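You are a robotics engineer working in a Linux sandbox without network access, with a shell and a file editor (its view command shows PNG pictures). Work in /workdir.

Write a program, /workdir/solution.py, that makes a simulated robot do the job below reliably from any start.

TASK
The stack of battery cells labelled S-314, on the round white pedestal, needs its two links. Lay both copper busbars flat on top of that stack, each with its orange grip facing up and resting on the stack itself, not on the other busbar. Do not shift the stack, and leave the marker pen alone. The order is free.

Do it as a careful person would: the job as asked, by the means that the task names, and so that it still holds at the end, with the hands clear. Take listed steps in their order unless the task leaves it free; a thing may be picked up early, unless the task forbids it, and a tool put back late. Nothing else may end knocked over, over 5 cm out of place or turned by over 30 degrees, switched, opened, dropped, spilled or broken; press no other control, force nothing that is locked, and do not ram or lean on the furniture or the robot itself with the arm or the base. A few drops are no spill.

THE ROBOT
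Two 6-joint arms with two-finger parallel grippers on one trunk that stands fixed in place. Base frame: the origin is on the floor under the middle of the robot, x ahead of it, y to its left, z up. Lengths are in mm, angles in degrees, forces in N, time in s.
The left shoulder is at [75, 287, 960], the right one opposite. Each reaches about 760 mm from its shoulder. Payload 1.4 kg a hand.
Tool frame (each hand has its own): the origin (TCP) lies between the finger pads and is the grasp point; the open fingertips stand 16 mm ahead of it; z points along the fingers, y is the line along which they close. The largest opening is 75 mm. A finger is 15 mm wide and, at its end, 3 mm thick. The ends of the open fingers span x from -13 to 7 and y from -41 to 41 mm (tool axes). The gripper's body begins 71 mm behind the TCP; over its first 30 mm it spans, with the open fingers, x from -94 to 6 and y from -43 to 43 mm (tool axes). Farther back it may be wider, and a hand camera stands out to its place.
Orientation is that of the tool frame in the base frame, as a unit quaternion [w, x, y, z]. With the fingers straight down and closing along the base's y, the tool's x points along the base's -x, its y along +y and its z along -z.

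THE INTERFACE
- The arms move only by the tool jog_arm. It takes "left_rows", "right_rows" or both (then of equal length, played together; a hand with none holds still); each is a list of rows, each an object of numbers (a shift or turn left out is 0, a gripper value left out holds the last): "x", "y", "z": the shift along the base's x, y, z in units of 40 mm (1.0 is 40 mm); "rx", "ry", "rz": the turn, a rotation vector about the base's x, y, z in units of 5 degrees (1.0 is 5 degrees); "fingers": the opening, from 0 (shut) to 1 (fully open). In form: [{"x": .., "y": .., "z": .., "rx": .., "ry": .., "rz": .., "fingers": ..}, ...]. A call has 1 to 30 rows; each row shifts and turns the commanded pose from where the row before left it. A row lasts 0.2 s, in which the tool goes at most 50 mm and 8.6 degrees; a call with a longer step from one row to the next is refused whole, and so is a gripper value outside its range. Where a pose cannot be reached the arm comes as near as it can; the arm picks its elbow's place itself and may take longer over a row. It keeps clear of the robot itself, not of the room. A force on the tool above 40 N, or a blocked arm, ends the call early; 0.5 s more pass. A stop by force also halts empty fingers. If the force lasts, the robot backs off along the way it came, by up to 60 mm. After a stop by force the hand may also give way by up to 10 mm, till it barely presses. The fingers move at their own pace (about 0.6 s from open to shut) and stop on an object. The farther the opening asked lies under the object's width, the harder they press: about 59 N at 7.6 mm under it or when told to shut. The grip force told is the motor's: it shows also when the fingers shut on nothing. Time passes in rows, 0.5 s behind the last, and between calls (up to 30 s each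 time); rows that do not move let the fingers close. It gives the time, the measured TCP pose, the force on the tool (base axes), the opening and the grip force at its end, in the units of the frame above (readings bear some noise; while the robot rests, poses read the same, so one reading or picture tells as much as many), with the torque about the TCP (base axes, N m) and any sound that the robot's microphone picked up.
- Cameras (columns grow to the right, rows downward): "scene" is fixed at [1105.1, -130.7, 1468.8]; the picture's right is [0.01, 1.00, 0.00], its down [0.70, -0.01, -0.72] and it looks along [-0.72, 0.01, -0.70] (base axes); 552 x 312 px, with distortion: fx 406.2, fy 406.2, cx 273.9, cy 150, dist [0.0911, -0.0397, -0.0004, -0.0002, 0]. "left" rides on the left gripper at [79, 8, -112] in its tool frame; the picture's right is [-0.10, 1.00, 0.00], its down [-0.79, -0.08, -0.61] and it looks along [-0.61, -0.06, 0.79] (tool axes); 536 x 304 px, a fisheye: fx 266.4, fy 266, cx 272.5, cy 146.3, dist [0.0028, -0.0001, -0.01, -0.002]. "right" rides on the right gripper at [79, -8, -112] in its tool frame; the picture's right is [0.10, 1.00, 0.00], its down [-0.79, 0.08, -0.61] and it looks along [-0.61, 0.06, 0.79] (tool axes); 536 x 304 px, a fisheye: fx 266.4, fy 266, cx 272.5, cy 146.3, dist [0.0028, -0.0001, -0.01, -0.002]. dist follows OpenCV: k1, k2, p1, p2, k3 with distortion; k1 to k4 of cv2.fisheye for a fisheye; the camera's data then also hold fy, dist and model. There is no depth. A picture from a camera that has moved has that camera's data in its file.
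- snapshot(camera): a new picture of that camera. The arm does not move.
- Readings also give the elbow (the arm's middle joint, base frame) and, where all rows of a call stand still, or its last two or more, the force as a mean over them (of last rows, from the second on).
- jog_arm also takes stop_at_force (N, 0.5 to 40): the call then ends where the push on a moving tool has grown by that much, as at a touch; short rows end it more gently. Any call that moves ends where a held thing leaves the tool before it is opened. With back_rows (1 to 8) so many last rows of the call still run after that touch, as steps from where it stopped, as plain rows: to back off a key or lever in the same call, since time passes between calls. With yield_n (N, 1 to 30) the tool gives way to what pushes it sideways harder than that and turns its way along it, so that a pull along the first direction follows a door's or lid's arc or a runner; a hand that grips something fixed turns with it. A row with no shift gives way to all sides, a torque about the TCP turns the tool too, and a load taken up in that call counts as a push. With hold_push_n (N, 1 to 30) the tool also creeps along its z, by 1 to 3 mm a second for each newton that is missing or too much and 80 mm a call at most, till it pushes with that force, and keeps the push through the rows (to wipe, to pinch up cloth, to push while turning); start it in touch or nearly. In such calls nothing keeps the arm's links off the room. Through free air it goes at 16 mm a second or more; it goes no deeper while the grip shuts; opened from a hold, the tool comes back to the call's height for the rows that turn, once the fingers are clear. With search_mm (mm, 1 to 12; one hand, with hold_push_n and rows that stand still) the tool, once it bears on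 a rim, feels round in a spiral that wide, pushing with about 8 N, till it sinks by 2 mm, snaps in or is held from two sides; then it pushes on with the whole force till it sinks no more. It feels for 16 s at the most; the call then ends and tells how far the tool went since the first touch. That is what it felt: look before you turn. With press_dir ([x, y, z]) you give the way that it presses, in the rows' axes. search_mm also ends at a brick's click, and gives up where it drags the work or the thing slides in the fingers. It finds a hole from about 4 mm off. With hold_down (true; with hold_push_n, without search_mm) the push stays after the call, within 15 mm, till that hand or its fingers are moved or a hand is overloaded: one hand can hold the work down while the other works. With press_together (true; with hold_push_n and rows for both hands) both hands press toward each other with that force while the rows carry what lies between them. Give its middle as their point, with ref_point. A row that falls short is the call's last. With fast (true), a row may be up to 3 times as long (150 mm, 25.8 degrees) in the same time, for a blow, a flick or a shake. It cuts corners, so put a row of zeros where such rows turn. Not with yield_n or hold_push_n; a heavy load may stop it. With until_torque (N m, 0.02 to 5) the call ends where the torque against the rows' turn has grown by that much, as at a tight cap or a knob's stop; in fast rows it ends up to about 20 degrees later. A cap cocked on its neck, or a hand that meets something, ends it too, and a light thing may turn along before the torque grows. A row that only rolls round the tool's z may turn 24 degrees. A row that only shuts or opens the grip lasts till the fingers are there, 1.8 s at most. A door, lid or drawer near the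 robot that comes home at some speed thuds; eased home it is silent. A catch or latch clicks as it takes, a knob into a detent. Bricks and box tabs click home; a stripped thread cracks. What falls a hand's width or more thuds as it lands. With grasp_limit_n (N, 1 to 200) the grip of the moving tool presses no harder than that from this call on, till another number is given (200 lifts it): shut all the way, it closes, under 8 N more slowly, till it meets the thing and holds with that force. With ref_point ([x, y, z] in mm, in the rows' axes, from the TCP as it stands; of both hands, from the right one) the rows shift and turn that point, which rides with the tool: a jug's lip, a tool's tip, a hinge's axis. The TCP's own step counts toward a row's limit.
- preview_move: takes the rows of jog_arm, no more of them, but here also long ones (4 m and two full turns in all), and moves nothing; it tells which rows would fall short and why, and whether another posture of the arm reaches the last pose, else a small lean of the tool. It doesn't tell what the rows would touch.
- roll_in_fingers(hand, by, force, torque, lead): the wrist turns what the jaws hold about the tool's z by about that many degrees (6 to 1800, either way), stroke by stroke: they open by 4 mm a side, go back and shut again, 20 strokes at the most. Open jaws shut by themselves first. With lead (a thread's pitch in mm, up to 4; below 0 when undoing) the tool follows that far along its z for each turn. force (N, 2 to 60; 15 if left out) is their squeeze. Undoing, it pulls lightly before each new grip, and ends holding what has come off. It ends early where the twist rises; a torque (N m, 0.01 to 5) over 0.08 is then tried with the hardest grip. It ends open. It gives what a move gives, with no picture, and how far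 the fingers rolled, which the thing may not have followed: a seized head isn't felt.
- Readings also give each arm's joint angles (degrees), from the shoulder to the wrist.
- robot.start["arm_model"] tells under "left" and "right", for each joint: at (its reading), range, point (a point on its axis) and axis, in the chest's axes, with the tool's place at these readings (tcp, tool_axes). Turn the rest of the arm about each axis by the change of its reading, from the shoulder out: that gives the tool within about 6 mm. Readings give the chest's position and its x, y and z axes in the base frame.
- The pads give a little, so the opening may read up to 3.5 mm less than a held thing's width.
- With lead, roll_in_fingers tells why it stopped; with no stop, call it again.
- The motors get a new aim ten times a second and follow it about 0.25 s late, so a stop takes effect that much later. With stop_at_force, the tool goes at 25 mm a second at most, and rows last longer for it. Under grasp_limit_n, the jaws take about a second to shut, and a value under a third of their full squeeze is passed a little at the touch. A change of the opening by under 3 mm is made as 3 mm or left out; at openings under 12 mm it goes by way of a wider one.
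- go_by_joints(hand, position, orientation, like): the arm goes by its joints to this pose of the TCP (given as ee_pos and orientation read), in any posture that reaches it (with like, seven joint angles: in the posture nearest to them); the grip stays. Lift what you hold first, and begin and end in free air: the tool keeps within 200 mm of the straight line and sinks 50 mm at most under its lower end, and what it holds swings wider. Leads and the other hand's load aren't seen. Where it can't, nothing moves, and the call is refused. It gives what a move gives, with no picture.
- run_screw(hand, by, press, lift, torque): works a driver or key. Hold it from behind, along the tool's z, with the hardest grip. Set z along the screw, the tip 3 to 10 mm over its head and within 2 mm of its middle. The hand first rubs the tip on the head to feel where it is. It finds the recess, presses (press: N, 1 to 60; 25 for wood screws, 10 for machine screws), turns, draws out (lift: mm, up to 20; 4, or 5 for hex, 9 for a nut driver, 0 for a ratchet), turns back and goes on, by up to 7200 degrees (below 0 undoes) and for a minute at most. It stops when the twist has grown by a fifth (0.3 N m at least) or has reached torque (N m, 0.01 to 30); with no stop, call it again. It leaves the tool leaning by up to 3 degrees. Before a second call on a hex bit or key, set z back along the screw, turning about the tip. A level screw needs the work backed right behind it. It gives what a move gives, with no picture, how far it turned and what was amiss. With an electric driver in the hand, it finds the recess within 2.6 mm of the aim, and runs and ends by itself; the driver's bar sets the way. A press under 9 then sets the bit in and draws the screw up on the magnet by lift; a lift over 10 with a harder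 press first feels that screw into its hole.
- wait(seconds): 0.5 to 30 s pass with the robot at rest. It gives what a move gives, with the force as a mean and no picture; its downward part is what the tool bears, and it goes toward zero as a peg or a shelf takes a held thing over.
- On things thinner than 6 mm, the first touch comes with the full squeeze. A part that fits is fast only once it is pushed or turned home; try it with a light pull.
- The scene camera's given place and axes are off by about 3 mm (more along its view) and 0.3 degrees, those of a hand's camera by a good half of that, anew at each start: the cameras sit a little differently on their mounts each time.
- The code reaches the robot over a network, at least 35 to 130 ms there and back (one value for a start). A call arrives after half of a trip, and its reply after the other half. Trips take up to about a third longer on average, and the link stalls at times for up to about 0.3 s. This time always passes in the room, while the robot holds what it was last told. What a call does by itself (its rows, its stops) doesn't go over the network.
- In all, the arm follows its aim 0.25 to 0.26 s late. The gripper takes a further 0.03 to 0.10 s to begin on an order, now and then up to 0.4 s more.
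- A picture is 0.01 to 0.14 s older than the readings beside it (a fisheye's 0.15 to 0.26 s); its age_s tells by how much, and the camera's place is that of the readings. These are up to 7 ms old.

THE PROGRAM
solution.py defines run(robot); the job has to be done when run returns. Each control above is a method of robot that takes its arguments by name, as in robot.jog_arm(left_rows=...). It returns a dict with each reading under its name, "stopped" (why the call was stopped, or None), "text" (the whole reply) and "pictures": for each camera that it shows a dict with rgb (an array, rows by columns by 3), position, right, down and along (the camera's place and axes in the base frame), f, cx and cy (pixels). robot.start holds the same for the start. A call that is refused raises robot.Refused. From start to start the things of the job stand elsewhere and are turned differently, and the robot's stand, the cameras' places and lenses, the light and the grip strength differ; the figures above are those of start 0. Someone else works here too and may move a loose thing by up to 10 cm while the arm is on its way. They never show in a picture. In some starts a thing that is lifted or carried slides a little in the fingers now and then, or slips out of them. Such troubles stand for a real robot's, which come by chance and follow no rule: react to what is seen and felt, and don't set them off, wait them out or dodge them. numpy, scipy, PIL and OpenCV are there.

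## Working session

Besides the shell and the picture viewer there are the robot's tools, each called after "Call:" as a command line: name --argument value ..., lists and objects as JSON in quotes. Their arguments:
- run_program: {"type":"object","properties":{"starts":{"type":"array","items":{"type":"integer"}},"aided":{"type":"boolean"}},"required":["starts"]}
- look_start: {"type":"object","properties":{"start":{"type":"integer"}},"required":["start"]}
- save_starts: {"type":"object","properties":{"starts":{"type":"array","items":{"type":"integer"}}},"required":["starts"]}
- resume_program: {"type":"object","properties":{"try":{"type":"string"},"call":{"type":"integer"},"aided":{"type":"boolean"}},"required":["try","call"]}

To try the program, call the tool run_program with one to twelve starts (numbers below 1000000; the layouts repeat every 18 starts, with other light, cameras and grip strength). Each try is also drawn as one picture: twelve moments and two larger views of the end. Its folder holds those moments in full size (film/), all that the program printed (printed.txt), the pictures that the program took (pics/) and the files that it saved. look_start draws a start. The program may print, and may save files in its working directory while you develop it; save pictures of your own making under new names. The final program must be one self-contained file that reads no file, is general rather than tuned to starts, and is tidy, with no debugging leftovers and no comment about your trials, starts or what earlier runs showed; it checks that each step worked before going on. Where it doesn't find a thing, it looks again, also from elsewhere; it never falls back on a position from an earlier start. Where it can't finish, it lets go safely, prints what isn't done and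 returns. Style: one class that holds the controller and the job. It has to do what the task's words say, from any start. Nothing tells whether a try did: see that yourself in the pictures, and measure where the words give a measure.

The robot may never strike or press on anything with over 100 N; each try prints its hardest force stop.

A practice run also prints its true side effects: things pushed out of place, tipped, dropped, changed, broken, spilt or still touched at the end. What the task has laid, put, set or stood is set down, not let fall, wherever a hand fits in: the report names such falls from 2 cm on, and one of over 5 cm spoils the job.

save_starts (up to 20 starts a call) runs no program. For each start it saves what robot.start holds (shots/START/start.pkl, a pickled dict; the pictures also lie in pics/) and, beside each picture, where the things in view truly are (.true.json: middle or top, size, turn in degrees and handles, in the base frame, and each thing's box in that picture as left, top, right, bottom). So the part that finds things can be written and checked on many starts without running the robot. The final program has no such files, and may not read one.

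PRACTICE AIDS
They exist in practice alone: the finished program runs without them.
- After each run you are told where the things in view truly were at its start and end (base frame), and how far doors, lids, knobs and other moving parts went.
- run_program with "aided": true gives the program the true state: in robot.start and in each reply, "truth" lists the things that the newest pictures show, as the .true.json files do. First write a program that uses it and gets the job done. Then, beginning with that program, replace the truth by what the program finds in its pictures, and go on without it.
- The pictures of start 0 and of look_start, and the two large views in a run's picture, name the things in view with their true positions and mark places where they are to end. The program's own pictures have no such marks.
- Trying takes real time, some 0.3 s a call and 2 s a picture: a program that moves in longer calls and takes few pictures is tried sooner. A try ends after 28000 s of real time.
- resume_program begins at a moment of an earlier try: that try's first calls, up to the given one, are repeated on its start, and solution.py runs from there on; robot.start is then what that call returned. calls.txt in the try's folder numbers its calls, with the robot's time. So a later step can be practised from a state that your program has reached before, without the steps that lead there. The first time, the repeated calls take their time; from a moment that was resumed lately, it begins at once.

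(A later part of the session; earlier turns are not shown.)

```bash
cd /workdir && ls && ls src dev && wc -l src/*.py && cat src/0_head.py src/1_geom.py
```

```text
dev
m0.png
m1.png
m2.png
ov.png
pics
runs
shots
solution.py
src
src_v1
src_v2
src_v3
start0
dev:
base.py
build.sh
crop.py
debug.py
e2.py
e3.py
e4.py
e5.py
ed.py
kin.py
kin0.py
lib.py
mkset.py
mont.py
o1.py
off.py
ov.py
ov2.py
pics.py
set.json
stage_flip.py
stage_repick.py
sum.py
t1.py
t2.py
t3.py
t5.py
t6.py
t7.py
t8.py
v0.py

src:
0_head.py
1_geom.py
2_vision.py
3_plan.py
4_job.py
   56 src/0_head.py
   90 src/1_geom.py
  389 src/2_vision.py
  266 src/3_plan.py
  486 src/4_job.py
 1287 total
"""Lay both copper busbars flat, grip up, on the cell stack on the pedestal.

The scene camera finds the pedestal, the stack, the busbars and the pen, and
checks each laying; the hand cameras guide each grasp.  The stack can stand at
the very end of the arms' reach, so the hand works leaning forward and holds a
busbar by the ends of its grip.  A busbar that the laying arm cannot take that
way is first set down on the pedestal where it can.  One that has slipped and
come to lie on its side or its back is turned grip up again.

Lengths are in mm and angles in degrees.  A busbar's pose is that of the middle
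of its footprint, with x along it and z up; its roll about x is 0 for grip up.
"""
from types import SimpleNamespace as Record

import cv2
import numpy as np
from scipy.spatial.transform import Rotation

HANDS = ("left", "right")
UP = np.array([0.0, 0.0, 1.0])

# The work.
PEDESTAL_Z = 770.0
PEDESTAL_RINGS = (187.0, 265.0, 358.0)      # steel ring inside, outside, rim
PEDESTAL_RADIUS = PEDESTAL_RINGS[2]
STACK_HALF = np.array([75.0, 60.0])
CELL_Z, TERMINAL_Z = 861.0, 866.0           # a raised row of terminals runs across each end of the top
STACK_Z = (CELL_Z + TERMINAL_Z) / 2
TERMINAL_ROW = (44.5, 66.5)                 # from the stack's middle
BAR_HALF = np.array([45.0, 12.5])
GRIP_HALF = np.array([22.0, 12.5])
BAR_HEIGHT = 14.0
TAB_HEIGHT = 2.5                            # also that of the centre of mass
ROLLS = (0, 90, -90, 180)                   # the ways in which a busbar can lie
PEN_HEIGHT = 20.0
HOUSING = Record(offset=np.array([-190.0, 390.0, 0.0]), yaw=17.0, half=(215.0, 85.0), top=960.0)    # by the pedestal

# The arms.  Joints: swing, shoulder, elbow, wrist pitch, wrist yaw, roll.
FOOT = {"left": np.array([60.0, 300.0, 960.0]), "right": np.array([60.0, -300.0, 960.0])}
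SHOULDER_OUT, UPPER_ARM, FOREARM, FOREARM_KINK, WRIST_LINK = 20.0, 264.0, 252.24, 13.76, 74.0
WRIST_TO_TCP = np.array([44.0, 0.0, 166.3])
JOINT_LOW = np.array([-120.0, -60.0, 2.0, -85.0, -80.0, -112.0])
JOINT_HIGH = np.array([120.0, 115.0, 165.0, 86.0, 80.0, 112.0])
LONGEST_STRETCH = 509.0                     # shoulder to wrist, the elbow still a little bent
FINGERS_DOWN = np.diag([-1.0, 1.0, -1.0])
FINGERTIP = np.array([7.0, 0.0, 16.0])      # its lower corner, in the tool frame
FULL_OPENING, EMPTY_WIDTH = 75.0, 1.0
PEDESTAL_TILT = 49.0                        # leaning farther, the camera would touch the pedestal
LOOKING_TILT = 55.0                         # leaning farther, the camera looks over what lies before the fingers
LAYING_TILTS = (66.0, 70.0, 74.0, 78.0, 82.0)
OVERTURN = 112.0                            # tipped this far onto its end, an upturned busbar falls grip up
OPENING = {True: 70.0, False: 56.0}         # for a grasp by the grip's ends, or by its sides
CRUISE_Z = 1000.0                           # an empty hand travels above everything
HEADROOM = 35.0                             # a loaded one this far above what it passes
CROWDED = 90.0                              # at this cost of the second slot, the first busbar is laid anew
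MOST_STEPS = 30


def turn(axes, angles):
    """Rotation matrices for intrinsic turns; angles may carry leading axes."""
    angles = np.asarray(angles, float)
    lead = angles.shape if len(axes) == 1 else angles.shape[:-1]
    flat = Rotation.from_euler(axes, angles.reshape(-1, len(axes)), degrees=True)
    return flat.as_matrix().reshape(*lead, 3, 3)


def rotation_vector(R):
    return Rotation.from_matrix(R).as_rotvec(degrees=True)


def from_rotation_vector(v):
    return Rotation.from_rotvec(v, degrees=True).as_matrix()


def lean(heading, tilt):
    """Tool axes with the fingers leaning by tilt from straight down toward heading."""
    return turn("ZY", np.stack(np.broadcast_arrays(heading, -np.asarray(tilt)), -1)) @ FINGERS_DOWN


def tilt_of(R):
    return np.degrees(np.arccos(np.clip(-R[2, 2], -1, 1)))


def bearing(v):
    return np.degrees(np.arctan2(v[..., 1], v[..., 0]))


def direction(angle):
    a = np.radians(angle)
    return np.stack([np.cos(a), np.sin(a), 0 * a], -1)


def wrap(angle, period=360.0):
    return (angle + period / 2) % period - period / 2


def lack(value, wanted):
    """The square of what a value lacks."""
    return np.maximum(wanted - value, 0) ** 2


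def box(half_x, half_y, z0, z1):
    return np.array([[a * half_x, b * half_y, z] for a in (-1, 1) for b in (-1, 1) for z in (z0, z1)])


def carried(points, p, R):
    """Where points that ride with the poses p, R are."""
    return p[..., None, :] + points @ np.swapaxes(R, -1, -2)


def box_distance(points, centre, yaw, half, top):
    """Signed distance of points from an upright box that reaches up to top."""
    d, e = points - centre, direction(yaw)
    u = np.abs(d[..., 0] * e[..., 0] + d[..., 1] * e[..., 1]) - half[0]
    v = np.abs(d[..., 1] * e[..., 0] - d[..., 0] * e[..., 1]) - half[1]
    w = points[..., 2] - top
    outside = np.sqrt(np.maximum(u, 0) ** 2 + np.maximum(v, 0) ** 2 + np.maximum(w, 0) ** 2)
    return outside + np.minimum(np.maximum(np.maximum(u, v), w), 0)


def inverse_kinematics(hand, p, R):
    """Joint angles for tool poses, and the shoulder-to-wrist stretch they need."""
    wrist = p - R @ WRIST_TO_TCP - FOOT[hand]
    swing = bearing(wrist)
    Q = turn("Z", -swing) @ R @ FINGERS_DOWN
    pitch = np.arctan2(-Q[..., 0, 2], Q[..., 2, 2])
    yaw = np.arcsin(np.clip(-Q[..., 1, 2], -1, 1))
    roll = np.arctan2(Q[..., 1, 0], Q[..., 1, 1])
    out = np.hypot(wrist[..., 0], wrist[..., 1]) - SHOULDER_OUT - WRIST_LINK * np.sin(pitch)
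    up = wrist[..., 2] + WRIST_LINK * np.cos(pitch)
    stretch = np.hypot(out, up)
    span = np.clip(stretch, 100.0, LONGEST_STRETCH)
    bend = np.arccos((span ** 2 - UPPER_ARM ** 2 - FOREARM ** 2) / (2 * UPPER_ARM * FOREARM))
    shoulder = np.arctan2(out, up) - np.arctan2(FOREARM * np.sin(bend), UPPER_ARM + FOREARM * np.cos(bend))
    shoulder, elbow, pitch = np.degrees(shoulder), np.degrees(bend) + FOREARM_KINK, np.degrees(pitch)
    joints = [swing, shoulder, elbow, 180 - pitch - shoulder - elbow, np.degrees(yaw), np.degrees(roll)]
    return np.stack(joints, -1), stretch


def forward_kinematics(hand, q):
    pitch = 180 - q[1] - q[2] - q[3]
    a = np.radians([q[1], q[1] + q[2] - FOREARM_KINK, 180 - pitch])
    links = np.array([UPPER_ARM, FOREARM, WRIST_LINK])
    wrist = FOOT[hand] + (SHOULDER_OUT + links @ np.sin(a)) * direction(q[0]) + (links @ np.cos(a)) * UP
    R = turn("Z", q[0]) @ turn("YXZ", [-pitch, q[4], q[5]]) @ FINGERS_DOWN
    return wrist + R @ WRIST_TO_TCP, R
```

```bash
cd /workdir && cat src/2_vision.py
```

```text
def make_view(picture):
    """A picture with its camera model and a map of how orange each pixel is."""
    u, _, vt = np.linalg.svd(np.array([picture["right"], picture["down"], picture["along"]], float))
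    rgb = np.ascontiguousarray(picture["rgb"])[..., :3]
    light = rgb.astype(np.float32)
    grey = light.mean(2)
    neutral = light[(grey > np.median(grey)) & (light.max(2) < 250)]
    if len(neutral) > 100:
        light /= np.median(neutral / neutral.mean(1, keepdims=True), 0)
    level = np.percentile(grey, 85)
    r, g, b = np.log(light + 0.06 * level).transpose(2, 0, 1)
    return Record(
        rgb=rgb, grey=grey, level=level, covered=np.zeros(grey.shape, bool),
        orange=np.minimum(r - b, 3 * np.minimum(r - g, g - b)), blue=b - r,
        position=np.array(picture["position"], float), axes=u @ vt,
        K=np.array([[picture["f"], 0, picture["cx"]], [0, picture.get("fy", picture["f"]), picture["cy"]], [0, 0, 1.0]]),
        dist=np.array(picture.get("dist", np.zeros(5)), float), fisheye=picture.get("model") == "fisheye")


def project(view, points):
    """Pixels of points; those the lens cannot see land far outside the picture."""
    x, y, z = np.moveaxis((points - view.position) @ view.axes.T, -1, 0)
    k, radius = view.dist, np.hypot(x, y) + 1e-9
    angle = np.arctan2(radius, z)
    if view.fisheye:
        s = angle ** 2
        gain = angle * (1 + s * (k[0] + s * (k[1] + s * (k[2] + s * k[3])))) / radius
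        u, v = x * gain, y * gain
    else:
        x, y = x / np.maximum(z, 1e-6), y / np.maximum(z, 1e-6)
        s = x * x + y * y
        gain = 1 + s * (k[0] + s * (k[1] + s * k[4]))
        u = x * gain + 2 * k[2] * x * y + k[3] * (s + 2 * x * x)
        v = y * gain + 2 * k[3] * x * y + k[2] * (s + 2 * y * y)
    pixels = np.stack([u * view.K[0, 0] + view.K[0, 2], v * view.K[1, 1] + view.K[1, 2]], -1)
    return np.where((angle < (1.35 if view.fisheye else 0.85))[..., None], pixels, -1e4)


def in_picture(view, pixels, border=0.0):
    height, width = view.grey.shape
    return np.all((pixels >= border) & (pixels <= np.array([width, height]) - 1 - border), -1)


def rays(view, pixels):
    undistort = cv2.fisheye.undistortPoints if view.fisheye else cv2.undistortPoints
    flat = undistort(np.asarray(pixels, float).reshape(-1, 1, 2), view.K, view.dist).reshape(-1, 2)
    d = np.c_[flat, np.ones(len(flat))] @ view.axes
    return d / np.linalg.norm(d, axis=1, keepdims=True)


def on_plane(view, pixels, z):
    """Where the rays of these pixels meet the level plane z."""
    d = rays(view, pixels)
    return view.position + d * ((z - view.position[2]) / np.minimum(d[:, 2], -1e-3))[:, None]


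def sample(view, image, points):
    """The image's values at a 2-D array of points, and which of them are in view."""
    pixels = project(view, points).astype(np.float32)
    values = cv2.remap(image.astype(np.float32), pixels, None, cv2.INTER_LINEAR, borderMode=cv2.BORDER_REPLICATE)
    return values, in_picture(view, pixels)


def is_hidden(view, point):
    covered, in_view = sample(view, view.covered, point[None, None])
    return covered.item() > 0 or not in_view.item()


def level_grid(centre, half, cell, z):
    steps = np.arange(-half, half + cell / 2, cell)
    x, y = np.meshgrid(centre[0] + steps, centre[1] + steps)
    return np.stack([x, y, np.full_like(x, z)], -1)


def outline_mask(view, points):
    """The pixels that the convex hull of these points covers."""
    mask = np.zeros(view.grey.shape, np.uint8)
    pixels = project(view, points)
    pixels = pixels[pixels[:, 0] > -1e3]
    if len(pixels) > 2:
        cv2.fillConvexPoly(mask, cv2.convexHull(np.round(pixels).astype(np.int32)), 1)
    return mask > 0


def grow(mask, pixels):
    return cv2.dilate(mask.astype(np.uint8), np.ones((2 * pixels + 1,) * 2)) > 0


def minimise(residuals, x, steps, rounds):
    """Damped Gauss-Newton with finite differences; gives the solution and its cost."""
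    r, damping = residuals(x), 1e-3
    for _ in range(rounds):
        J = np.stack([residuals(x + d) - r for d in np.diag(steps)], 1)
        H, g = J.T @ J, J.T @ r
        for _ in range(5):
            move = -np.linalg.solve(H + np.diag(damping * np.diag(H) + 1e-9), g)
            trial = residuals(x + move * steps)
            if trial @ trial < r @ r:
                x, r, damping = x + move * steps, trial, damping / 5
                break
            damping *= 8
        else:
            break
        if np.abs(move).max() < 0.2:
            break
    return x, float(r @ r)


def find_pedestal(view):
    """The middle of the pedestal: edges vote for it at the radii of its circles."""
    cell = 4.0
    grid = level_grid((700.0, 0.0), 700.0, cell, PEDESTAL_Z)
    image, seen = sample(view, np.log(view.grey + 10), grid)
    image = cv2.GaussianBlur(image, (0, 0), 1.2)
    gx, gy = cv2.Sobel(image, cv2.CV_32F, 1, 0), cv2.Sobel(image, cv2.CV_32F, 0, 1)
    strength = np.hypot(gx, gy) * cv2.erode(seen.astype(np.uint8), np.ones((7, 7)))
    rows, cols = np.nonzero(strength > 0.12)
    normal = np.c_[gx[rows, cols], gy[rows, cols]] / strength[rows, cols, None]
    score = np.ones_like(image)
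    for radius, signs in zip(PEDESTAL_RINGS, ((1,), (-1,), (1, -1))):
        votes = np.zeros_like(image)
        for sign in signs:
            at = np.round(np.c_[cols, rows] + sign * normal * radius / cell).astype(int)
            at = at[np.all((at >= 0) & (at < len(image)), 1)]
            np.add.at(votes, (at[:, 1], at[:, 0]), 1)
        score *= cv2.GaussianBlur(votes, (0, 0), 2.0) + 0.2
    best = np.unravel_index(np.argmax(score), score.shape)
    return grid[best] if score[best] > 5 else None


def stack_pattern(u, v, soft):
    """Brightness (0 to 1) of the stack's top: terminals, links and vents on black."""
    def patch(cu, cv, half_u, half_v):
        return 0.5 - 0.5 * np.tanh(np.maximum(np.abs(u - cu) - half_u, np.abs(v - cv) - half_v) / soft)
    patches = [(0, cv, 10.5, 6) for cv in (-40.5, -13.5, 13.5, 40.5)]
    patches += [(-55.5, -27, 11, 23), (-55.5, 27, 11, 23), (55.5, 0, 11, 23), (55.5, -40.5, 11, 9.5), (55.5, 40.5, 11, 9.5)]
    return np.max([patch(*p) for p in patches], 0)


def stack_image(view):
    """Brightness for matching the stack's top, and the pixels that nothing covers."""
    return np.minimum(view.rgb.min(2), 0.8 * view.level).astype(np.float32), ~grow(view.orange > 0.3, 1) & ~view.covered


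def fit_stack(view, p, yaw):
    """Refine the stack's place and turn; the result's score is a correlation."""
    image, uncovered = stack_image(view)
    u, v = np.meshgrid(np.arange(-70, 70.1, 2.0), np.arange(-50, 50.1, 2.0))
    flat = np.stack([u, v, 0 * u], -1)
    origin = np.array([p[0], p[1], STACK_Z])

    def points(x):
        return origin + [x[0], x[1], 0] + flat @ turn("Z", yaw + x[2]).T

    def normalised(a):
        a = a - a.mean()
        return a / (np.linalg.norm(a) + 1e-9)

    x, cost = np.zeros(3), 2.0
    for blur, soft in ((1.5, 4.0), (0.6, 2.0)):
        free, seen = sample(view, uncovered, points(x))
        use = seen & (free > 0.5)
        if use.mean() < 0.3:
            return None
        smooth, wanted = cv2.GaussianBlur(image, (0, 0), blur), normalised(stack_pattern(u, v, soft)[use])
        x, cost = minimise(lambda x: normalised(sample(view, smooth, points(x))[0][use]) - wanted, x, np.full(3, 0.4), 12)
    return Record(p=np.array([p[0] + x[0], p[1] + x[1], STACK_Z]), yaw=wrap(yaw + x[2]), score=1 - cost / 2)


def find_stack(view, centre, radius):
    """Search a level picture of the top's height for the stack's pattern."""
    cell, half = 4.0, 22
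    grid = level_grid(centre, radius + half * cell, cell, STACK_Z)
    image, uncovered = stack_image(view)
    image, seen = sample(view, cv2.GaussianBlur(image, (0, 0), 0.8), grid)
    seen = (seen & (sample(view, uncovered, grid)[0] > 0.5)).astype(np.float32)
    image = image / view.level * seen
    inner = grid[half:-half, half:-half]
    allowed = np.linalg.norm(inner[..., :2] - centre[:2], axis=-1) <= radius
    offsets = level_grid((0.0, 0.0), half * cell, cell, 0.0)
    found = []
    for yaw in range(0, 360, 6):
        u, v, _ = np.moveaxis(offsets @ turn("Z", yaw), -1, 0)
        inside = ((np.abs(u) < 72) & (np.abs(v) < 52)).astype(np.float32)
        pattern = stack_pattern(u, v, 3.5).astype(np.float32) * inside
        n, a, aa, b, bb, ab = (cv2.matchTemplate(i, k, cv2.TM_CCORR) for i, k in (
            (seen, inside), (image, inside), (image ** 2, inside), (seen, pattern), (seen, pattern ** 2), (image, pattern)))
        n = np.maximum(n, 1)
        score = (ab - a * b / n) / np.sqrt(np.maximum((aa - a * a / n) * (bb - b * b / n), 0) + 1)
        score *= allowed * np.clip(n / inside.sum() / 0.6, 0, 1)
        best = np.unravel_index(np.argmax(score), score.shape)
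        found.append((score[best], yaw, inner[best]))
    fits = [fit_stack(view, p, yaw) for _, yaw, p in sorted(found, key=lambda f: -f[0])[:5]]
    return max((f for f in fits if f is not None and f.score > 0.7), key=lambda f: f.score, default=None)


def stack_mask(view, stack):
    return outline_mask(view, stack.p + box(*STACK_HALF, PEDESTAL_Z - STACK_Z, 3) @ turn("Z", stack.yaw).T)


def find_pen(view, pedestal, stack):
    """A box round the marker pen: from its blue cap to where its blue end shows or may be hidden."""
    hidden = grow(stack_mask(view, stack), 3) | view.covered
    blue = cv2.GaussianBlur(view.blue, (0, 0), 0.7) * ~hidden
    count, labels = cv2.connectedComponents((blue > 0.4).astype(np.uint8))
    blobs = [on_plane(view, np.argwhere(labels == i)[:, ::-1], PEDESTAL_Z + PEN_HEIGHT / 2) for i in range(1, count)]
    blobs = [b for b in blobs if len(b) >= 12 and np.linalg.norm(b.mean(0) - pedestal) < PEDESTAL_RADIUS - 25]
    if not blobs:
        return None
    blob = max(blobs, key=len)
    cap, top = blob.mean(0), PEDESTAL_Z + PEN_HEIGHT
    along, aside = bearing(np.linalg.svd(blob - cap, full_matrices=False)[2][0]), np.arange(-20, 21, 2)
    yaws = along + np.array([aside, aside + 180])
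    ends = (cap + np.arange(90, 121, 2.0)[:, None, None] * direction(yaws.ravel()))
    values, in_view = sample(view, np.where(hidden, 0.2, blue), ends)
    score = np.where(in_view, values, 0.2).max(0).reshape(2, -1) - 0.002 * np.abs(aside)
    if np.ptp(score.max(1)) < 0.06:
        return Record(cap=cap, p=cap, yaw=along, half=(115.0, 14.0), top=top)
    yaw = yaws.flat[score.argmax()]
    return Record(cap=cap, p=cap + 45 * direction(yaw), yaw=yaw, half=(70.0, 11.0), top=top)


PLATE_SHAPE = box(*BAR_HALF, 0, TAB_HEIGHT)
GRIP_SHAPE = np.vstack([box(*GRIP_HALF - (0, 1.2), 0, BAR_HEIGHT - 1.5), box(*GRIP_HALF - (1.2, 0), 0, BAR_HEIGHT - 1.5),
                        box(*GRIP_HALF - 2.5, 0, BAR_HEIGHT)])


def bar_height(roll):
    return 2 * BAR_HALF[1] if roll % 180 else BAR_HEIGHT


def bar_shapes(roll):
    """The corners of the plate and of the grip, for a busbar that lies rolled by this angle."""
    return [(shape - BAR_HEIGHT / 2 * UP) @ turn("X", roll).T + bar_height(roll) / 2 * UP for shape in (PLATE_SHAPE, GRIP_SHAPE)]


def bar_mask(view, bar):
    return np.any([outline_mask(view, bar.p + shape @ bar.R.T) for shape in bar_shapes(bar.roll)], 0)


def fit_bar(view, p, R, roll, slack, hidden, others=()):
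    """Fit a busbar's outline to the orange pixels, starting from the pose p, R.

    slack tells how far each of three shifts and three turns (base axes) may
    be expected to go; zero holds it.  Pixels in hidden count only if orange,
    those of the other busbars not at all.
    """
    slack = np.asarray(slack, float)
    free = slack > 0
    size = view.K[0, 0] / np.linalg.norm(p - view.position)
    plate_shape, grip_shape = bar_shapes(roll)
    region = outline_mask(view, p + box(66, 34, -14, bar_height(roll) + 14) @ R.T)
    for other in others:
        region &= ~grow(bar_mask(view, other), int(np.ceil(2 * size)))
    core = view.orange[region & (view.orange > 0.6)]
    if len(core) < 60 * size ** 2:
        return None
    strength = np.percentile(core, 70)
    ahead = (p - view.position) / np.linalg.norm(p - view.position)
    side = np.cross(ahead, view.axes[1])
    side /= np.linalg.norm(side)
    facing = np.array([side, np.cross(ahead, side), ahead])
    grip_shows = abs(ahead @ R[:, 0]) < 0.8         # seen from an end, the tab mirrors the grip's colour

    def flatten(vectors):
        c = vectors @ facing.T
        return (c[:, :2] / c[:, 2:] * view.K[0, 0]).astype(np.float32)

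    def pose(x):
        full = np.zeros(6)
        full[free] = x
        return p + full[:3], from_rotation_vector(full[3:]) @ R

    def cover(corners, soft):
        hull = cv2.convexHull(flatten(corners - view.position))[:, 0]
        edge = np.roll(hull, -1, 0) - hull
        normal = edge[:, ::-1] * np.float32([1, -1]) / (np.linalg.norm(edge, axis=1, keepdims=True) + 1e-9)
        return 0.5 - 0.5 * np.tanh((normal @ spots.T - (normal * hull).sum(1)[:, None]).max(0) / soft)

    def differences(x, soft):
        at, axes = pose(x)
        grip = cover(at + grip_shape @ axes.T, soft)
        whole = np.maximum(grip, cover(at + plate_shape @ axes.T, soft))
        return np.r_[(whole - is_bar) * counts, (grip - is_grip) * counts * grip_shows]

    x = np.zeros(free.sum())
    for soft in (max(4 * size, 2.0), max(1.5 * size, 1.2), 0.8):
        stride = max(1, int(soft / 1.5), int(size / 1.2))
        rows, cols = (stride * i for i in np.nonzero(region[::stride, ::stride]))
        spots = flatten(rays(view, np.c_[cols, rows]))
        value = view.orange[rows, cols] / strength
        is_bar, is_grip = np.clip((value - 0.08) / 0.2, 0, 1), np.clip((value - 0.5) / 0.3, 0, 1)
        counts = 1.0 - (hidden[rows, cols] & (is_bar < 0.5))
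        prior = 2.0 * np.sqrt(size) / stride / slack[free]
        x, cost = minimise(lambda x: np.r_[differences(x, soft), prior * x], x, np.full(len(x), 0.2), 10)
    at, axes = pose(x)
    corners = at + np.vstack([plate_shape, grip_shape]) @ axes.T
    seen = (cover(corners, soft) * counts).sum() * stride ** 2 / cv2.contourArea(cv2.convexHull(flatten(corners - view.position)))
    return Record(p=at, R=axes, roll=roll, yaw=float(bearing(axes[:, 0])), seen=seen,
                  misfit=cost / max(is_bar.sum() + is_grip.sum(), 1.0))


def fit_any_roll(fit, likely, rolls):
    """The fit for the likely roll, unless that for another one is clearly better."""
    best = fit(likely)
    if best is None or best.misfit > 0.12:
        for bar in map(fit, (roll for roll in rolls if roll != likely)):
            if bar and (best is None or bar.misfit < best.misfit * (0.6 if best.roll == likely else 1)):
                best = bar
    return best


def margin_on_stack(stack, points):
    """How far inside the edge of the stack's top these points lie."""
    return -box_distance(points, stack.p, stack.yaw, STACK_HALF, np.inf)


def locate_bar(view, p, R, roll, slack, hidden, others=()):
    """Fit a busbar that is expected near the pose p, R, also from the orange patches next to it."""
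    middle = p + R[:, 2] * bar_height(roll) / 2
    distance = np.linalg.norm(middle - view.position)
    orange = view.orange > 0.8
    for other in others:
        orange &= ~grow(bar_mask(view, other), 1)
    _, _, stats, centres = cv2.connectedComponentsWithStats(orange.astype(np.uint8))
    centres = centres[1:][stats[1:, cv2.CC_STAT_AREA] > 150 * (view.K[0, 0] / distance) ** 2]
    shifts = []
    if len(centres):
        seen_at = view.position + distance * rays(view, centres) if slack[2] else on_plane(view, centres, middle[2])
        shifts = sorted((s for s in seen_at - middle if np.linalg.norm(s) < 2.5 * slack[0]), key=np.linalg.norm)[:2]
    best = None
    for shift in shifts + [np.zeros(3)]:
        bar = fit_bar(view, p + shift, R, roll, slack, hidden, others)
        if bar and np.linalg.norm(bar.p - p) < 2.5 * slack[0] and bar.misfit < (best.misfit if best else 0.5):
            best = bar
        if best and best.misfit < 0.15:
            break
    return best


def find_bars(view, pedestal, stack):
    """The busbars on the stack and on the pedestal: orange pixels vote for a pose, which is then fitted.

    Two grips side by side also vote for poses across both, so a poor result is tried anew within each
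    range of turns.  From afar, a busbar on its back looks like one that lies grip up.
    """
    probes = np.array([(x, y, 7, 1.0) for x in (-18, -6, 6, 18) for y in (-9, 0, 9)]
                      + [(x, y, 2, 1.0) for x in (-40, -30, 30, 40) for y in (-7, 7)]
                      + [(x, y, 7, -0.5) for x in (-36, -12, 12, 36) for y in (-22, 22)])
    top = outline_mask(view, stack.p + box(*STACK_HALF - 4, 0, 0) @ turn("Z", stack.yaw).T)
    hidden = {STACK_Z: view.covered, PEDESTAL_Z: stack_mask(view, stack) | view.covered}
    orange = np.clip(cv2.GaussianBlur(view.orange, (0, 0), 0.6) / 0.7, 0, 1.3) * ~view.covered

    def vote(image, z, yaws):
        pixels = np.argwhere(image > 0.9)[:, ::-1]
        spots = on_plane(view, pixels, z + 7) if len(pixels) else np.zeros((0, 3))
        spots[:, 2] = z
        spots = spots[np.linalg.norm((spots - pedestal)[:, :2], axis=1) < PEDESTAL_RADIUS]
        spots, best = spots[::len(spots) // 500 + 1], None
        for R in turn("Z", yaws) if len(spots) else ():
            score = sample(view, image, spots[:, None] + probes[:, :3] @ R.T)[0] @ probes[:, 3]
            if score.max() > (best.score if best else 6):
                best = Record(score=score.max(), p=spots[score.argmax()], R=R, roll=0)
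        return best

    def fit(bar, others):
        return fit_any_roll(lambda roll: fit_bar(view, bar.p, bar.R, roll, (30, 30, 0, 0, 0, 60), hidden[bar.p[2]], others),
                            0, ROLLS[:3])

    def explain(first_yaws):
        bars, unexplained = [], orange.copy()
        for z in (STACK_Z,) * 2 + (PEDESTAL_Z,) * 4:
            seed = len(bars) < 2 and vote(unexplained * (top if z == STACK_Z else ~top), z, every_yaw if bars else first_yaws)
            if seed:
                bar = fit(seed, bars) or seed
                unexplained[grow(bar_mask(view, bar), 2)] = 0
                if bar is not seed and np.linalg.norm((bar.p - pedestal)[:2]) < PEDESTAL_RADIUS:
                    bars.append(bar)
        for i in (0, 1, 0) if len(bars) == 2 else ():
            bars[i] = fit(bars[i], [bars[1 - i]]) or bars[i]
        return bars

    every_yaw = np.arange(0, 180, 15.0)
    bars = explain(every_yaw)
    if any(bar.misfit > 0.2 for bar in bars):
        bars = max([bars, *map(explain, np.split(every_yaw, 4))], key=lambda bars: sum(lack(bar.misfit, 0.5) for bar in bars))
    return [bar for bar in bars if bar.misfit < 0.5]
```

```bash
cd /workdir && cat src/3_plan.py
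```

```text
BAR_OUTLINE = np.array([(x, y, 0.0) for x in np.linspace(-1, 1, 7) * BAR_HALF[0] for y in (-BAR_HALF[1], BAR_HALF[1])])


def hand_outline(opening):
    """Points that outline the fingers, body, wrist and camera, in the tool frame."""
    gap = opening / 2
    sections = (((7, -13), gap + 3, 16), ((7, -16), gap + 10, -15), ((7, -20), gap + 24, -50),
                ((6, -44, -94), 45, -71), ((6, -44, -94), 50, -120), ((-9, -79), 35, -190),
                ((50, 91), 22, -100), ((50, 91), 22, -124))
    return np.array([(x, side * y, z) for xs, y, z in sections for x in xs for side in (-1, 0, 1)], float)


def combinations(*options):
    return [grid.ravel() for grid in np.meshgrid(*(np.asarray(o, float) for o in options))]


def same_place(a, b):
    return np.linalg.norm(a.p - b.p) < 7 and abs(wrap(a.yaw - b.yaw, 180)) < 7


def obstacles(world, but=None):
    things = [Record(p=world.stack.p, yaw=world.stack.yaw, half=STACK_HALF, top=TERMINAL_Z),
              Record(p=world.pedestal + HOUSING.offset, **vars(HOUSING))]
    things += [Record(p=b.p, yaw=b.yaw, half=BAR_HALF, top=b.p[2] + bar_height(b.roll)) for b in world.bars if b is not but]
    return things + ([world.pen] if world.pen else [])


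def clearance(points, things, level=False):
    """The least distance of each set of points from the things; with level, as seen from above."""
    distances = [box_distance(points, t.p, t.yaw, t.half, np.inf if level else t.top).min(-1) for t in things]
    return np.min(distances, 0) if things else np.full(points.shape[:-2], np.inf)


def strain(hand, p, R):
    """What tool poses cost the arm: infinite where it cannot take them."""
    q, stretch = inverse_kinematics(hand, p, R)
    possible = (stretch <= LONGEST_STRETCH) & np.all((q >= JOINT_LOW) & (q <= JOINT_HIGH), -1)
    return np.where(possible, (q[..., 4] ** 2 + q[..., 5] ** 2) / 700, np.inf), stretch


def within_reach(hand, p, R):
    """Lean the hand a few degrees farther forward about its fingertips, till the arm reaches."""
    leant = from_rotation_vector(np.outer(np.arange(7), direction(bearing(R[:, 2]) - 90))) @ R
    places = p + (R - leant) @ FINGERTIP
    i = np.argmin(np.maximum(inverse_kinematics(hand, places, leant)[1], LONGEST_STRETCH - 3))
    return places[i], leant[i]


def drawn_back(hand, p, R):
    """This pose, or the nearest one toward the shoulder that the arm takes with ease."""
    places = p - np.arange(0, 150, 5.0)[:, None] * direction(bearing(p - FOOT[hand]))
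    return places[np.argmin(np.maximum(inverse_kinematics(hand, places, R[None])[1], LONGEST_STRETCH - 15))], R


def grasp_poses(bar_p, heading, tilt, by_ends):
    """Tool poses with the fingertips on the tabs (by the ends) or beside the busbar."""
    R = lean(heading, tilt)
    return bar_p + by_ends * TAB_HEIGHT * UP - R @ FINGERTIP, R


def pose_cost(hand, p, R, opening, things):
    """What it costs to work in these poses, with regard to the arm's reach and the room round the hand."""
    effort, stretch = strain(hand, p, R)
    room = clearance(carried(hand_outline(opening), p, R), things)
    return np.where(room > -2, effort + 0.025 * lack(470, stretch) + 0.05 * lack(room, 25), np.inf)


def viewpoint(p, heading):
    """From where the hand first looks at a busbar that it will work on at p."""
    return p - 50 * direction(heading) + 45 * UP


def working_tilts(bar):
    return (20, 32, 45, PEDESTAL_TILT) if bar.p[2] < STACK_Z else (45, LOOKING_TILT) + LAYING_TILTS


def plan_grasp(world, bar, hand, by_ends):
    """The best way for this hand to take the busbar by the ends of its grip, or by its sides.

    An upturned one is taken near one end and well leaning, so that it can be stood on the other end.
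    """
    tilts = [tilt for tilt in working_tilts(bar) if tilt >= 45 or not bar.roll]
    backs = (0,) if by_ends else (28, 34) if bar.roll else (0, 14, 24, 34)
    flip, skew, tilt, back = combinations((0, 180), (0, -12, 12), tilts, backs)
    heading = bar.yaw + flip + 90 * by_ends + skew
    p, R = grasp_poses(bar.p - back[:, None] * direction(heading), heading, tilt, by_ends)
    cost = pose_cost(hand, p, R, OPENING[by_ends], obstacles(world, bar))
    cost += 2.5 * np.abs(skew) + 0.012 * back ** 2 + 0.015 * lack(tilt, 45) + (8 * (tilt > 45) if bar.p[2] < STACK_Z else 0)
    cost += strain(hand, viewpoint(p, heading), R)[0] / 4
    i = np.argmin(cost)
    return Record(cost=cost[i], bar=bar, hand=hand, by_ends=by_ends, heading=heading[i], tilt=tilt[i], p=p[i], R=R[i],
                  bar_R=turn("Z", bar.yaw + flip[i]), stroke=None)


def plan_push(world, bar, hand, topple):
    """The best stroke of this hand's shut fingers to topple a busbar from its side, or else to swing it toward the arm.

    A toppling stroke ends rising, as the fingers' friction would hold the busbar down.  The stroke's
    points are given as shifts from the pose with the fingertips at the busbar's middle.
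    """
    toward = bearing(bar.p - FOOT[hand])
    along, short, skew, tilt = combinations((0, -15, 15, -30, 30) if topple else (-34, 34), (0, 10, 20, 30),
                                            (0, -20, 20, -40, 40), working_tilts(bar))
    heading, side = toward + skew, np.full(len(along), bar.roll) if topple else wrap(toward - bar.yaw, 180) * along
    way = np.outer(np.sign(side), direction(bar.yaw + 90))
    middle = np.outer(along + 8 * np.cos(np.radians(heading - bar.yaw)), direction(bar.yaw)) + 5 * UP
    end = middle + (32 - short[:, None]) * way
    stroke = np.array([middle - 40 * way, end - 28 * way, end + 22 * topple * UP])
    p, R = grasp_poses(bar.p, heading, tilt, False)
    cost = np.max([pose_cost(hand, p + shift, R, 0.0, obstacles(world, bar)) for shift in stroke], 0)
    cost += strain(hand, viewpoint(p, heading), R)[0] / 4
    pulling = np.maximum(-np.sum(way * direction(heading), 1), 0)
    cost += 0.01 * along ** 2 + 0.05 * short ** 2 + 0.015 * lack(tilt, 45) + 0.5 * pulling * tilt + 50 * (not topple)
    cost[np.linalg.norm((bar.p + 70 * topple * way - world.pedestal)[:, :2], axis=1) > PEDESTAL_RADIUS - 20] = np.inf
    i = np.argmin(cost)
    return Record(cost=cost[i], bar=bar, hand=hand, by_ends=None, heading=heading[i], tilt=tilt[i], p=p[i], R=R[i],
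                  bar_R=bar.R, stroke=stroke[:, i])


def plan_ways(world, bar, hand):
    """This hand's ways to get on with a busbar, as it lies."""
    if bar.roll == 0:
        return [plan_grasp(world, bar, hand, by_ends) for by_ends in (True, False)]
    righting = plan_grasp(world, bar, hand, False) if bar.roll == 180 else plan_push(world, bar, hand, True)
    return [righting, plan_push(world, bar, hand, False)]


def nominal_hold(hand):
    """A busbar in the fingers as a grasp by the ends leaves it: its y points ahead."""
    p, R = grasp_poses(np.zeros(3), 90.0, 45.0, True)
    return Record(hand=hand, by_ends=True, p=-p @ R, R=R.T)


def settling(bar_R):
    """How a busbar that stands on an edge shifts when it is let go: its centre of mass sinks straight down."""
    return TAB_HEIGHT * bar_R[..., 2] * (1, 1, 0) - (np.abs(bar_R[..., 2, :2]) @ BAR_HALF)[..., None] * UP


def release_poses(hold, place, yaw, tilt):
    """Tool poses that set the held busbar down; it stands on an edge unless tilt is that of the grasp."""
    tipped = tilt - tilt_of(hold.R)
    angles = (yaw, tipped, 0) if hold.by_ends else (yaw, 0, -tipped)
    bar_R = turn("ZXY", np.stack(np.broadcast_arrays(*angles), -1))
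    R = bar_R @ hold.R.T
    return place - settling(bar_R) - R @ hold.p, R


def seating(stack, place, yaw):
    """How well busbars lie at these places: the leeway of each way to lie flat, and inside the top's edge.

    The ways are between the rows of terminals, along one row, and with just one end up on a row.
    """
    u = np.abs((place - stack.p) @ direction(stack.yaw))
    along, across = np.abs(direction(yaw - stack.yaw)[..., :2] * BAR_HALF).T
    inner, outer = TERMINAL_ROW
    ways = (inner - u - along - across, np.minimum(u - inner, outer - u),
            np.min([u + along - across - inner, u - along - across + inner, inner - u - 10], 0))
    return np.array(ways), margin_on_stack(stack, carried(BAR_OUTLINE, place, turn("Z", yaw))).min(-1)


def is_laid(world, bar):
    """Whether this busbar lies flat on the stack's top, and off the other one."""
    if bar.p[2] != STACK_Z or bar.roll or bar.misfit > 0.35:
        return False
    sight_line = bar.p - world.view.position
    places = bar.p + np.outer(np.array([CELL_Z, TERMINAL_Z, STACK_Z]) - STACK_Z, sight_line / sight_line[2])
    ways, margin = seating(world.stack, places, np.full(3, bar.yaw))
    others = [t for t in obstacles(world, bar)[2:] if t.top > TERMINAL_Z]
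    return (np.any((ways.diagonal() > -3) & (margin > -10))
            and clearance(carried(BAR_OUTLINE, bar.p, bar.R), others, level=True) > -1)


def bearing_height(stack, place, yaw):
    """The height at which the near edge of a busbar meets the stack's top."""
    edge = place + BAR_OUTLINE[::2] @ turn("Z", yaw).T
    u = np.abs((edge - stack.p) @ direction(stack.yaw))
    return TERMINAL_Z if np.any((u > TERMINAL_ROW[0]) & (u < TERMINAL_ROW[1])) else CELL_Z


def plan_slot(world, hold, offset):
    """Where on the stack the held busbar goes; a first one leaves room for the second on its near side.

    offset is by how much the arm's readings differ there from what the scene camera shows.
    """
    stack, laid = world.stack, [t for t in obstacles(world)[2:] if t.top > TERMINAL_Z]
    across, pitch = bearing(stack.p - FOOT[hold.hand]) - 90, 2.5
    grid = np.meshgrid(across + wrap(stack.yaw - across, 5) + np.arange(-45, 46, 5), np.arange(-65, 50, pitch),
                       np.arange(-36, 37, 4), indexing="ij")
    yaw, ahead, aside = (values.ravel() for values in grid)
    place = stack.p + ahead[:, None] * direction(yaw + 90) + aside[:, None] * direction(yaw)
    ways, margin = seating(stack, place, yaw)
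    gap = clearance(carried(BAR_OUTLINE, place, turn("Z", yaw)), laid, level=True)
    footing = (0.4 * lack(ways, 8) + [[0], [1], [6]]).min(0) + 0.06 * lack(margin, 14) + 0.15 * lack(gap, 16)
    footing += 0.001 * (ahead ** 2 + aside ** 2)
    usable = np.flatnonzero((margin > -10) & (gap > 3) & (footing < footing.min() + 60))
    cost, tilts = np.full(len(yaw), np.inf), np.zeros(len(yaw))
    for tilt in LAYING_TILTS if len(usable) else ():
        effort, stretch = strain(hold.hand, *release_poses(hold, place[usable] + offset.p, yaw[usable] + offset.yaw, tilt))
        points = carried(hand_outline(60.0), *release_poses(hold, place[usable], yaw[usable], tilt))
        total = footing[usable] + effort + 0.015 * lack(485, stretch) + 0.02 * lack(24, abs(tilt - tilt_of(hold.R)))
        total += 0.1 * lack(clearance(points[:, -12:], obstacles(world)[:1]), 32) + 0.2 * lack(clearance(points, laid), 8)
        better = total < cost[usable]
        cost[usable[better]], tilts[usable[better]] = total[better], tilt
    if not laid:
        cost = cost.reshape(grid[0].shape)
        line_best, second = cost.min(2), np.full(cost.shape[:2], 200.0)
        for lines in range(13, 36):
            squeeze = 0.15 * lack(lines * pitch - 2 * BAR_HALF[1], 16)
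            second[:, lines:] = np.minimum(second[:, lines:], line_best[:, :-lines] + squeeze)
        cost = (cost + second[..., None]).ravel()
    i = np.argmin(cost)
    return Record(cost=cost[i], p=np.r_[place[i, :2], bearing_height(stack, place[i], yaw[i])], yaw=yaw[i], tilt=tilts[i])


def plan_spot(world, hold, layer, near):
    """A free place in view on the pedestal from which the laying hand can take the held busbar by its ends."""
    steps = np.arange(-300, 301, 20)
    x, y, yaw = combinations(steps, steps, np.arange(0, 360, 12))
    place = world.pedestal + np.c_[x, y, 0 * x]
    tilt = tilt_of(hold.R) - OVERTURN if hold.roll else min(tilt_of(hold.R), PEDESTAL_TILT)
    cost = strain(hold.hand, *release_poses(hold, place, yaw, tilt))[0] + 0.01 * lack(PEDESTAL_RADIUS - np.hypot(x, y), 110)
    keep = np.isfinite(cost) & (np.hypot(x, y) < PEDESTAL_RADIUS - 60)
    if not keep.any():
        return Record(cost=np.inf)
    place, yaw, things = place[keep], yaw[keep], obstacles(world)
    cost = pose_cost(hold.hand, *release_poses(hold, place, yaw, tilt), OPENING[hold.by_ends], things) + cost[keep] / 2
    lies = place + 30 * (hold.roll != 0) * direction(yaw)       # one that is stood on its end falls toward the hand
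    retaking = [pose_cost(layer, *grasp_poses(lies, yaw + side, 45.0, True), OPENING[True], things) for side in (-90, 90)]
    cost += np.minimum(np.min(retaking, 0), 100)
    for old in world.failures:
        cost += 10 * (np.linalg.norm(lies - old.bar.p, axis=1) < 60) * (np.abs(wrap(yaw - old.bar.yaw, 180)) < 20)
    room = clearance(carried(BAR_OUTLINE, lies, turn("Z", yaw)), things, level=True)
    cost += np.where(room > 15, 0.02 * lack(room, 65), np.inf) + 0.01 * lack(PEDESTAL_RADIUS - np.linalg.norm(lies - world.pedestal, axis=1), 90)
    around = carried(BAR_OUTLINE * (1.4, 2.6, 1), lies, turn("Z", yaw))
    behind_stack, in_view = sample(world.view, stack_mask(world.view, world.stack), around)
    cost += 40 * np.maximum(behind_stack, ~in_view).mean(1)
    cost += 0.02 * np.linalg.norm(place - near, axis=1) + 0.02 * np.linalg.norm(place - world.stack.p, axis=1)
    i = np.argmin(cost)
    return Record(cost=cost[i], p=place[i], yaw=yaw[i], tilt=tilt)


def route(hand, start, goal, outline, things, headroom, lowest):
    """Poses from start to goal, as low as clears the things on the way.

    Seen from above the way is straight, unless the hand turns so far that the joints have to lead.
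    """
    (p0, R0), (p1, R1) = start, goal
    spin = rotation_vector(R1 @ R0.T)
    count = int(max(np.linalg.norm((p1 - p0)[:2]) / 20, np.linalg.norm(spin) / 5)) + 2
    part = np.linspace(0, 1, count)[:, None]
    p, R = p0 + part * (p1 - p0), from_rotation_vector(part * spin) @ R0
    if np.linalg.norm(spin) > 100:
        q0, q1 = (inverse_kinematics(hand, *pose)[0] for pose in (start, goal))
        p, R = map(np.array, zip(*(forward_kinematics(hand, q) for q in q0 + part * (q1 - q0))))
    points = carried(outline, 0 * p, R)
    ground = np.full(points.shape[:-1], PEDESTAL_Z)
    for t in things:
        near = box_distance(points + p[:, None], t.p, t.yaw, t.half, np.inf) < 22
        ground[near] = np.maximum(ground[near], t.top)
    height = np.maximum((ground + headroom - points[..., 2]).max(1), lowest)
    height[[0, -1]] = np.maximum(height, p[:, 2])[[0, -1]]
    apart = np.abs(np.arange(count)[:, None] - np.arange(count))
    p[:, 2] = (height - 22 * np.maximum(apart - 1, 0)).max(1)
    return list(zip(p, R))
```

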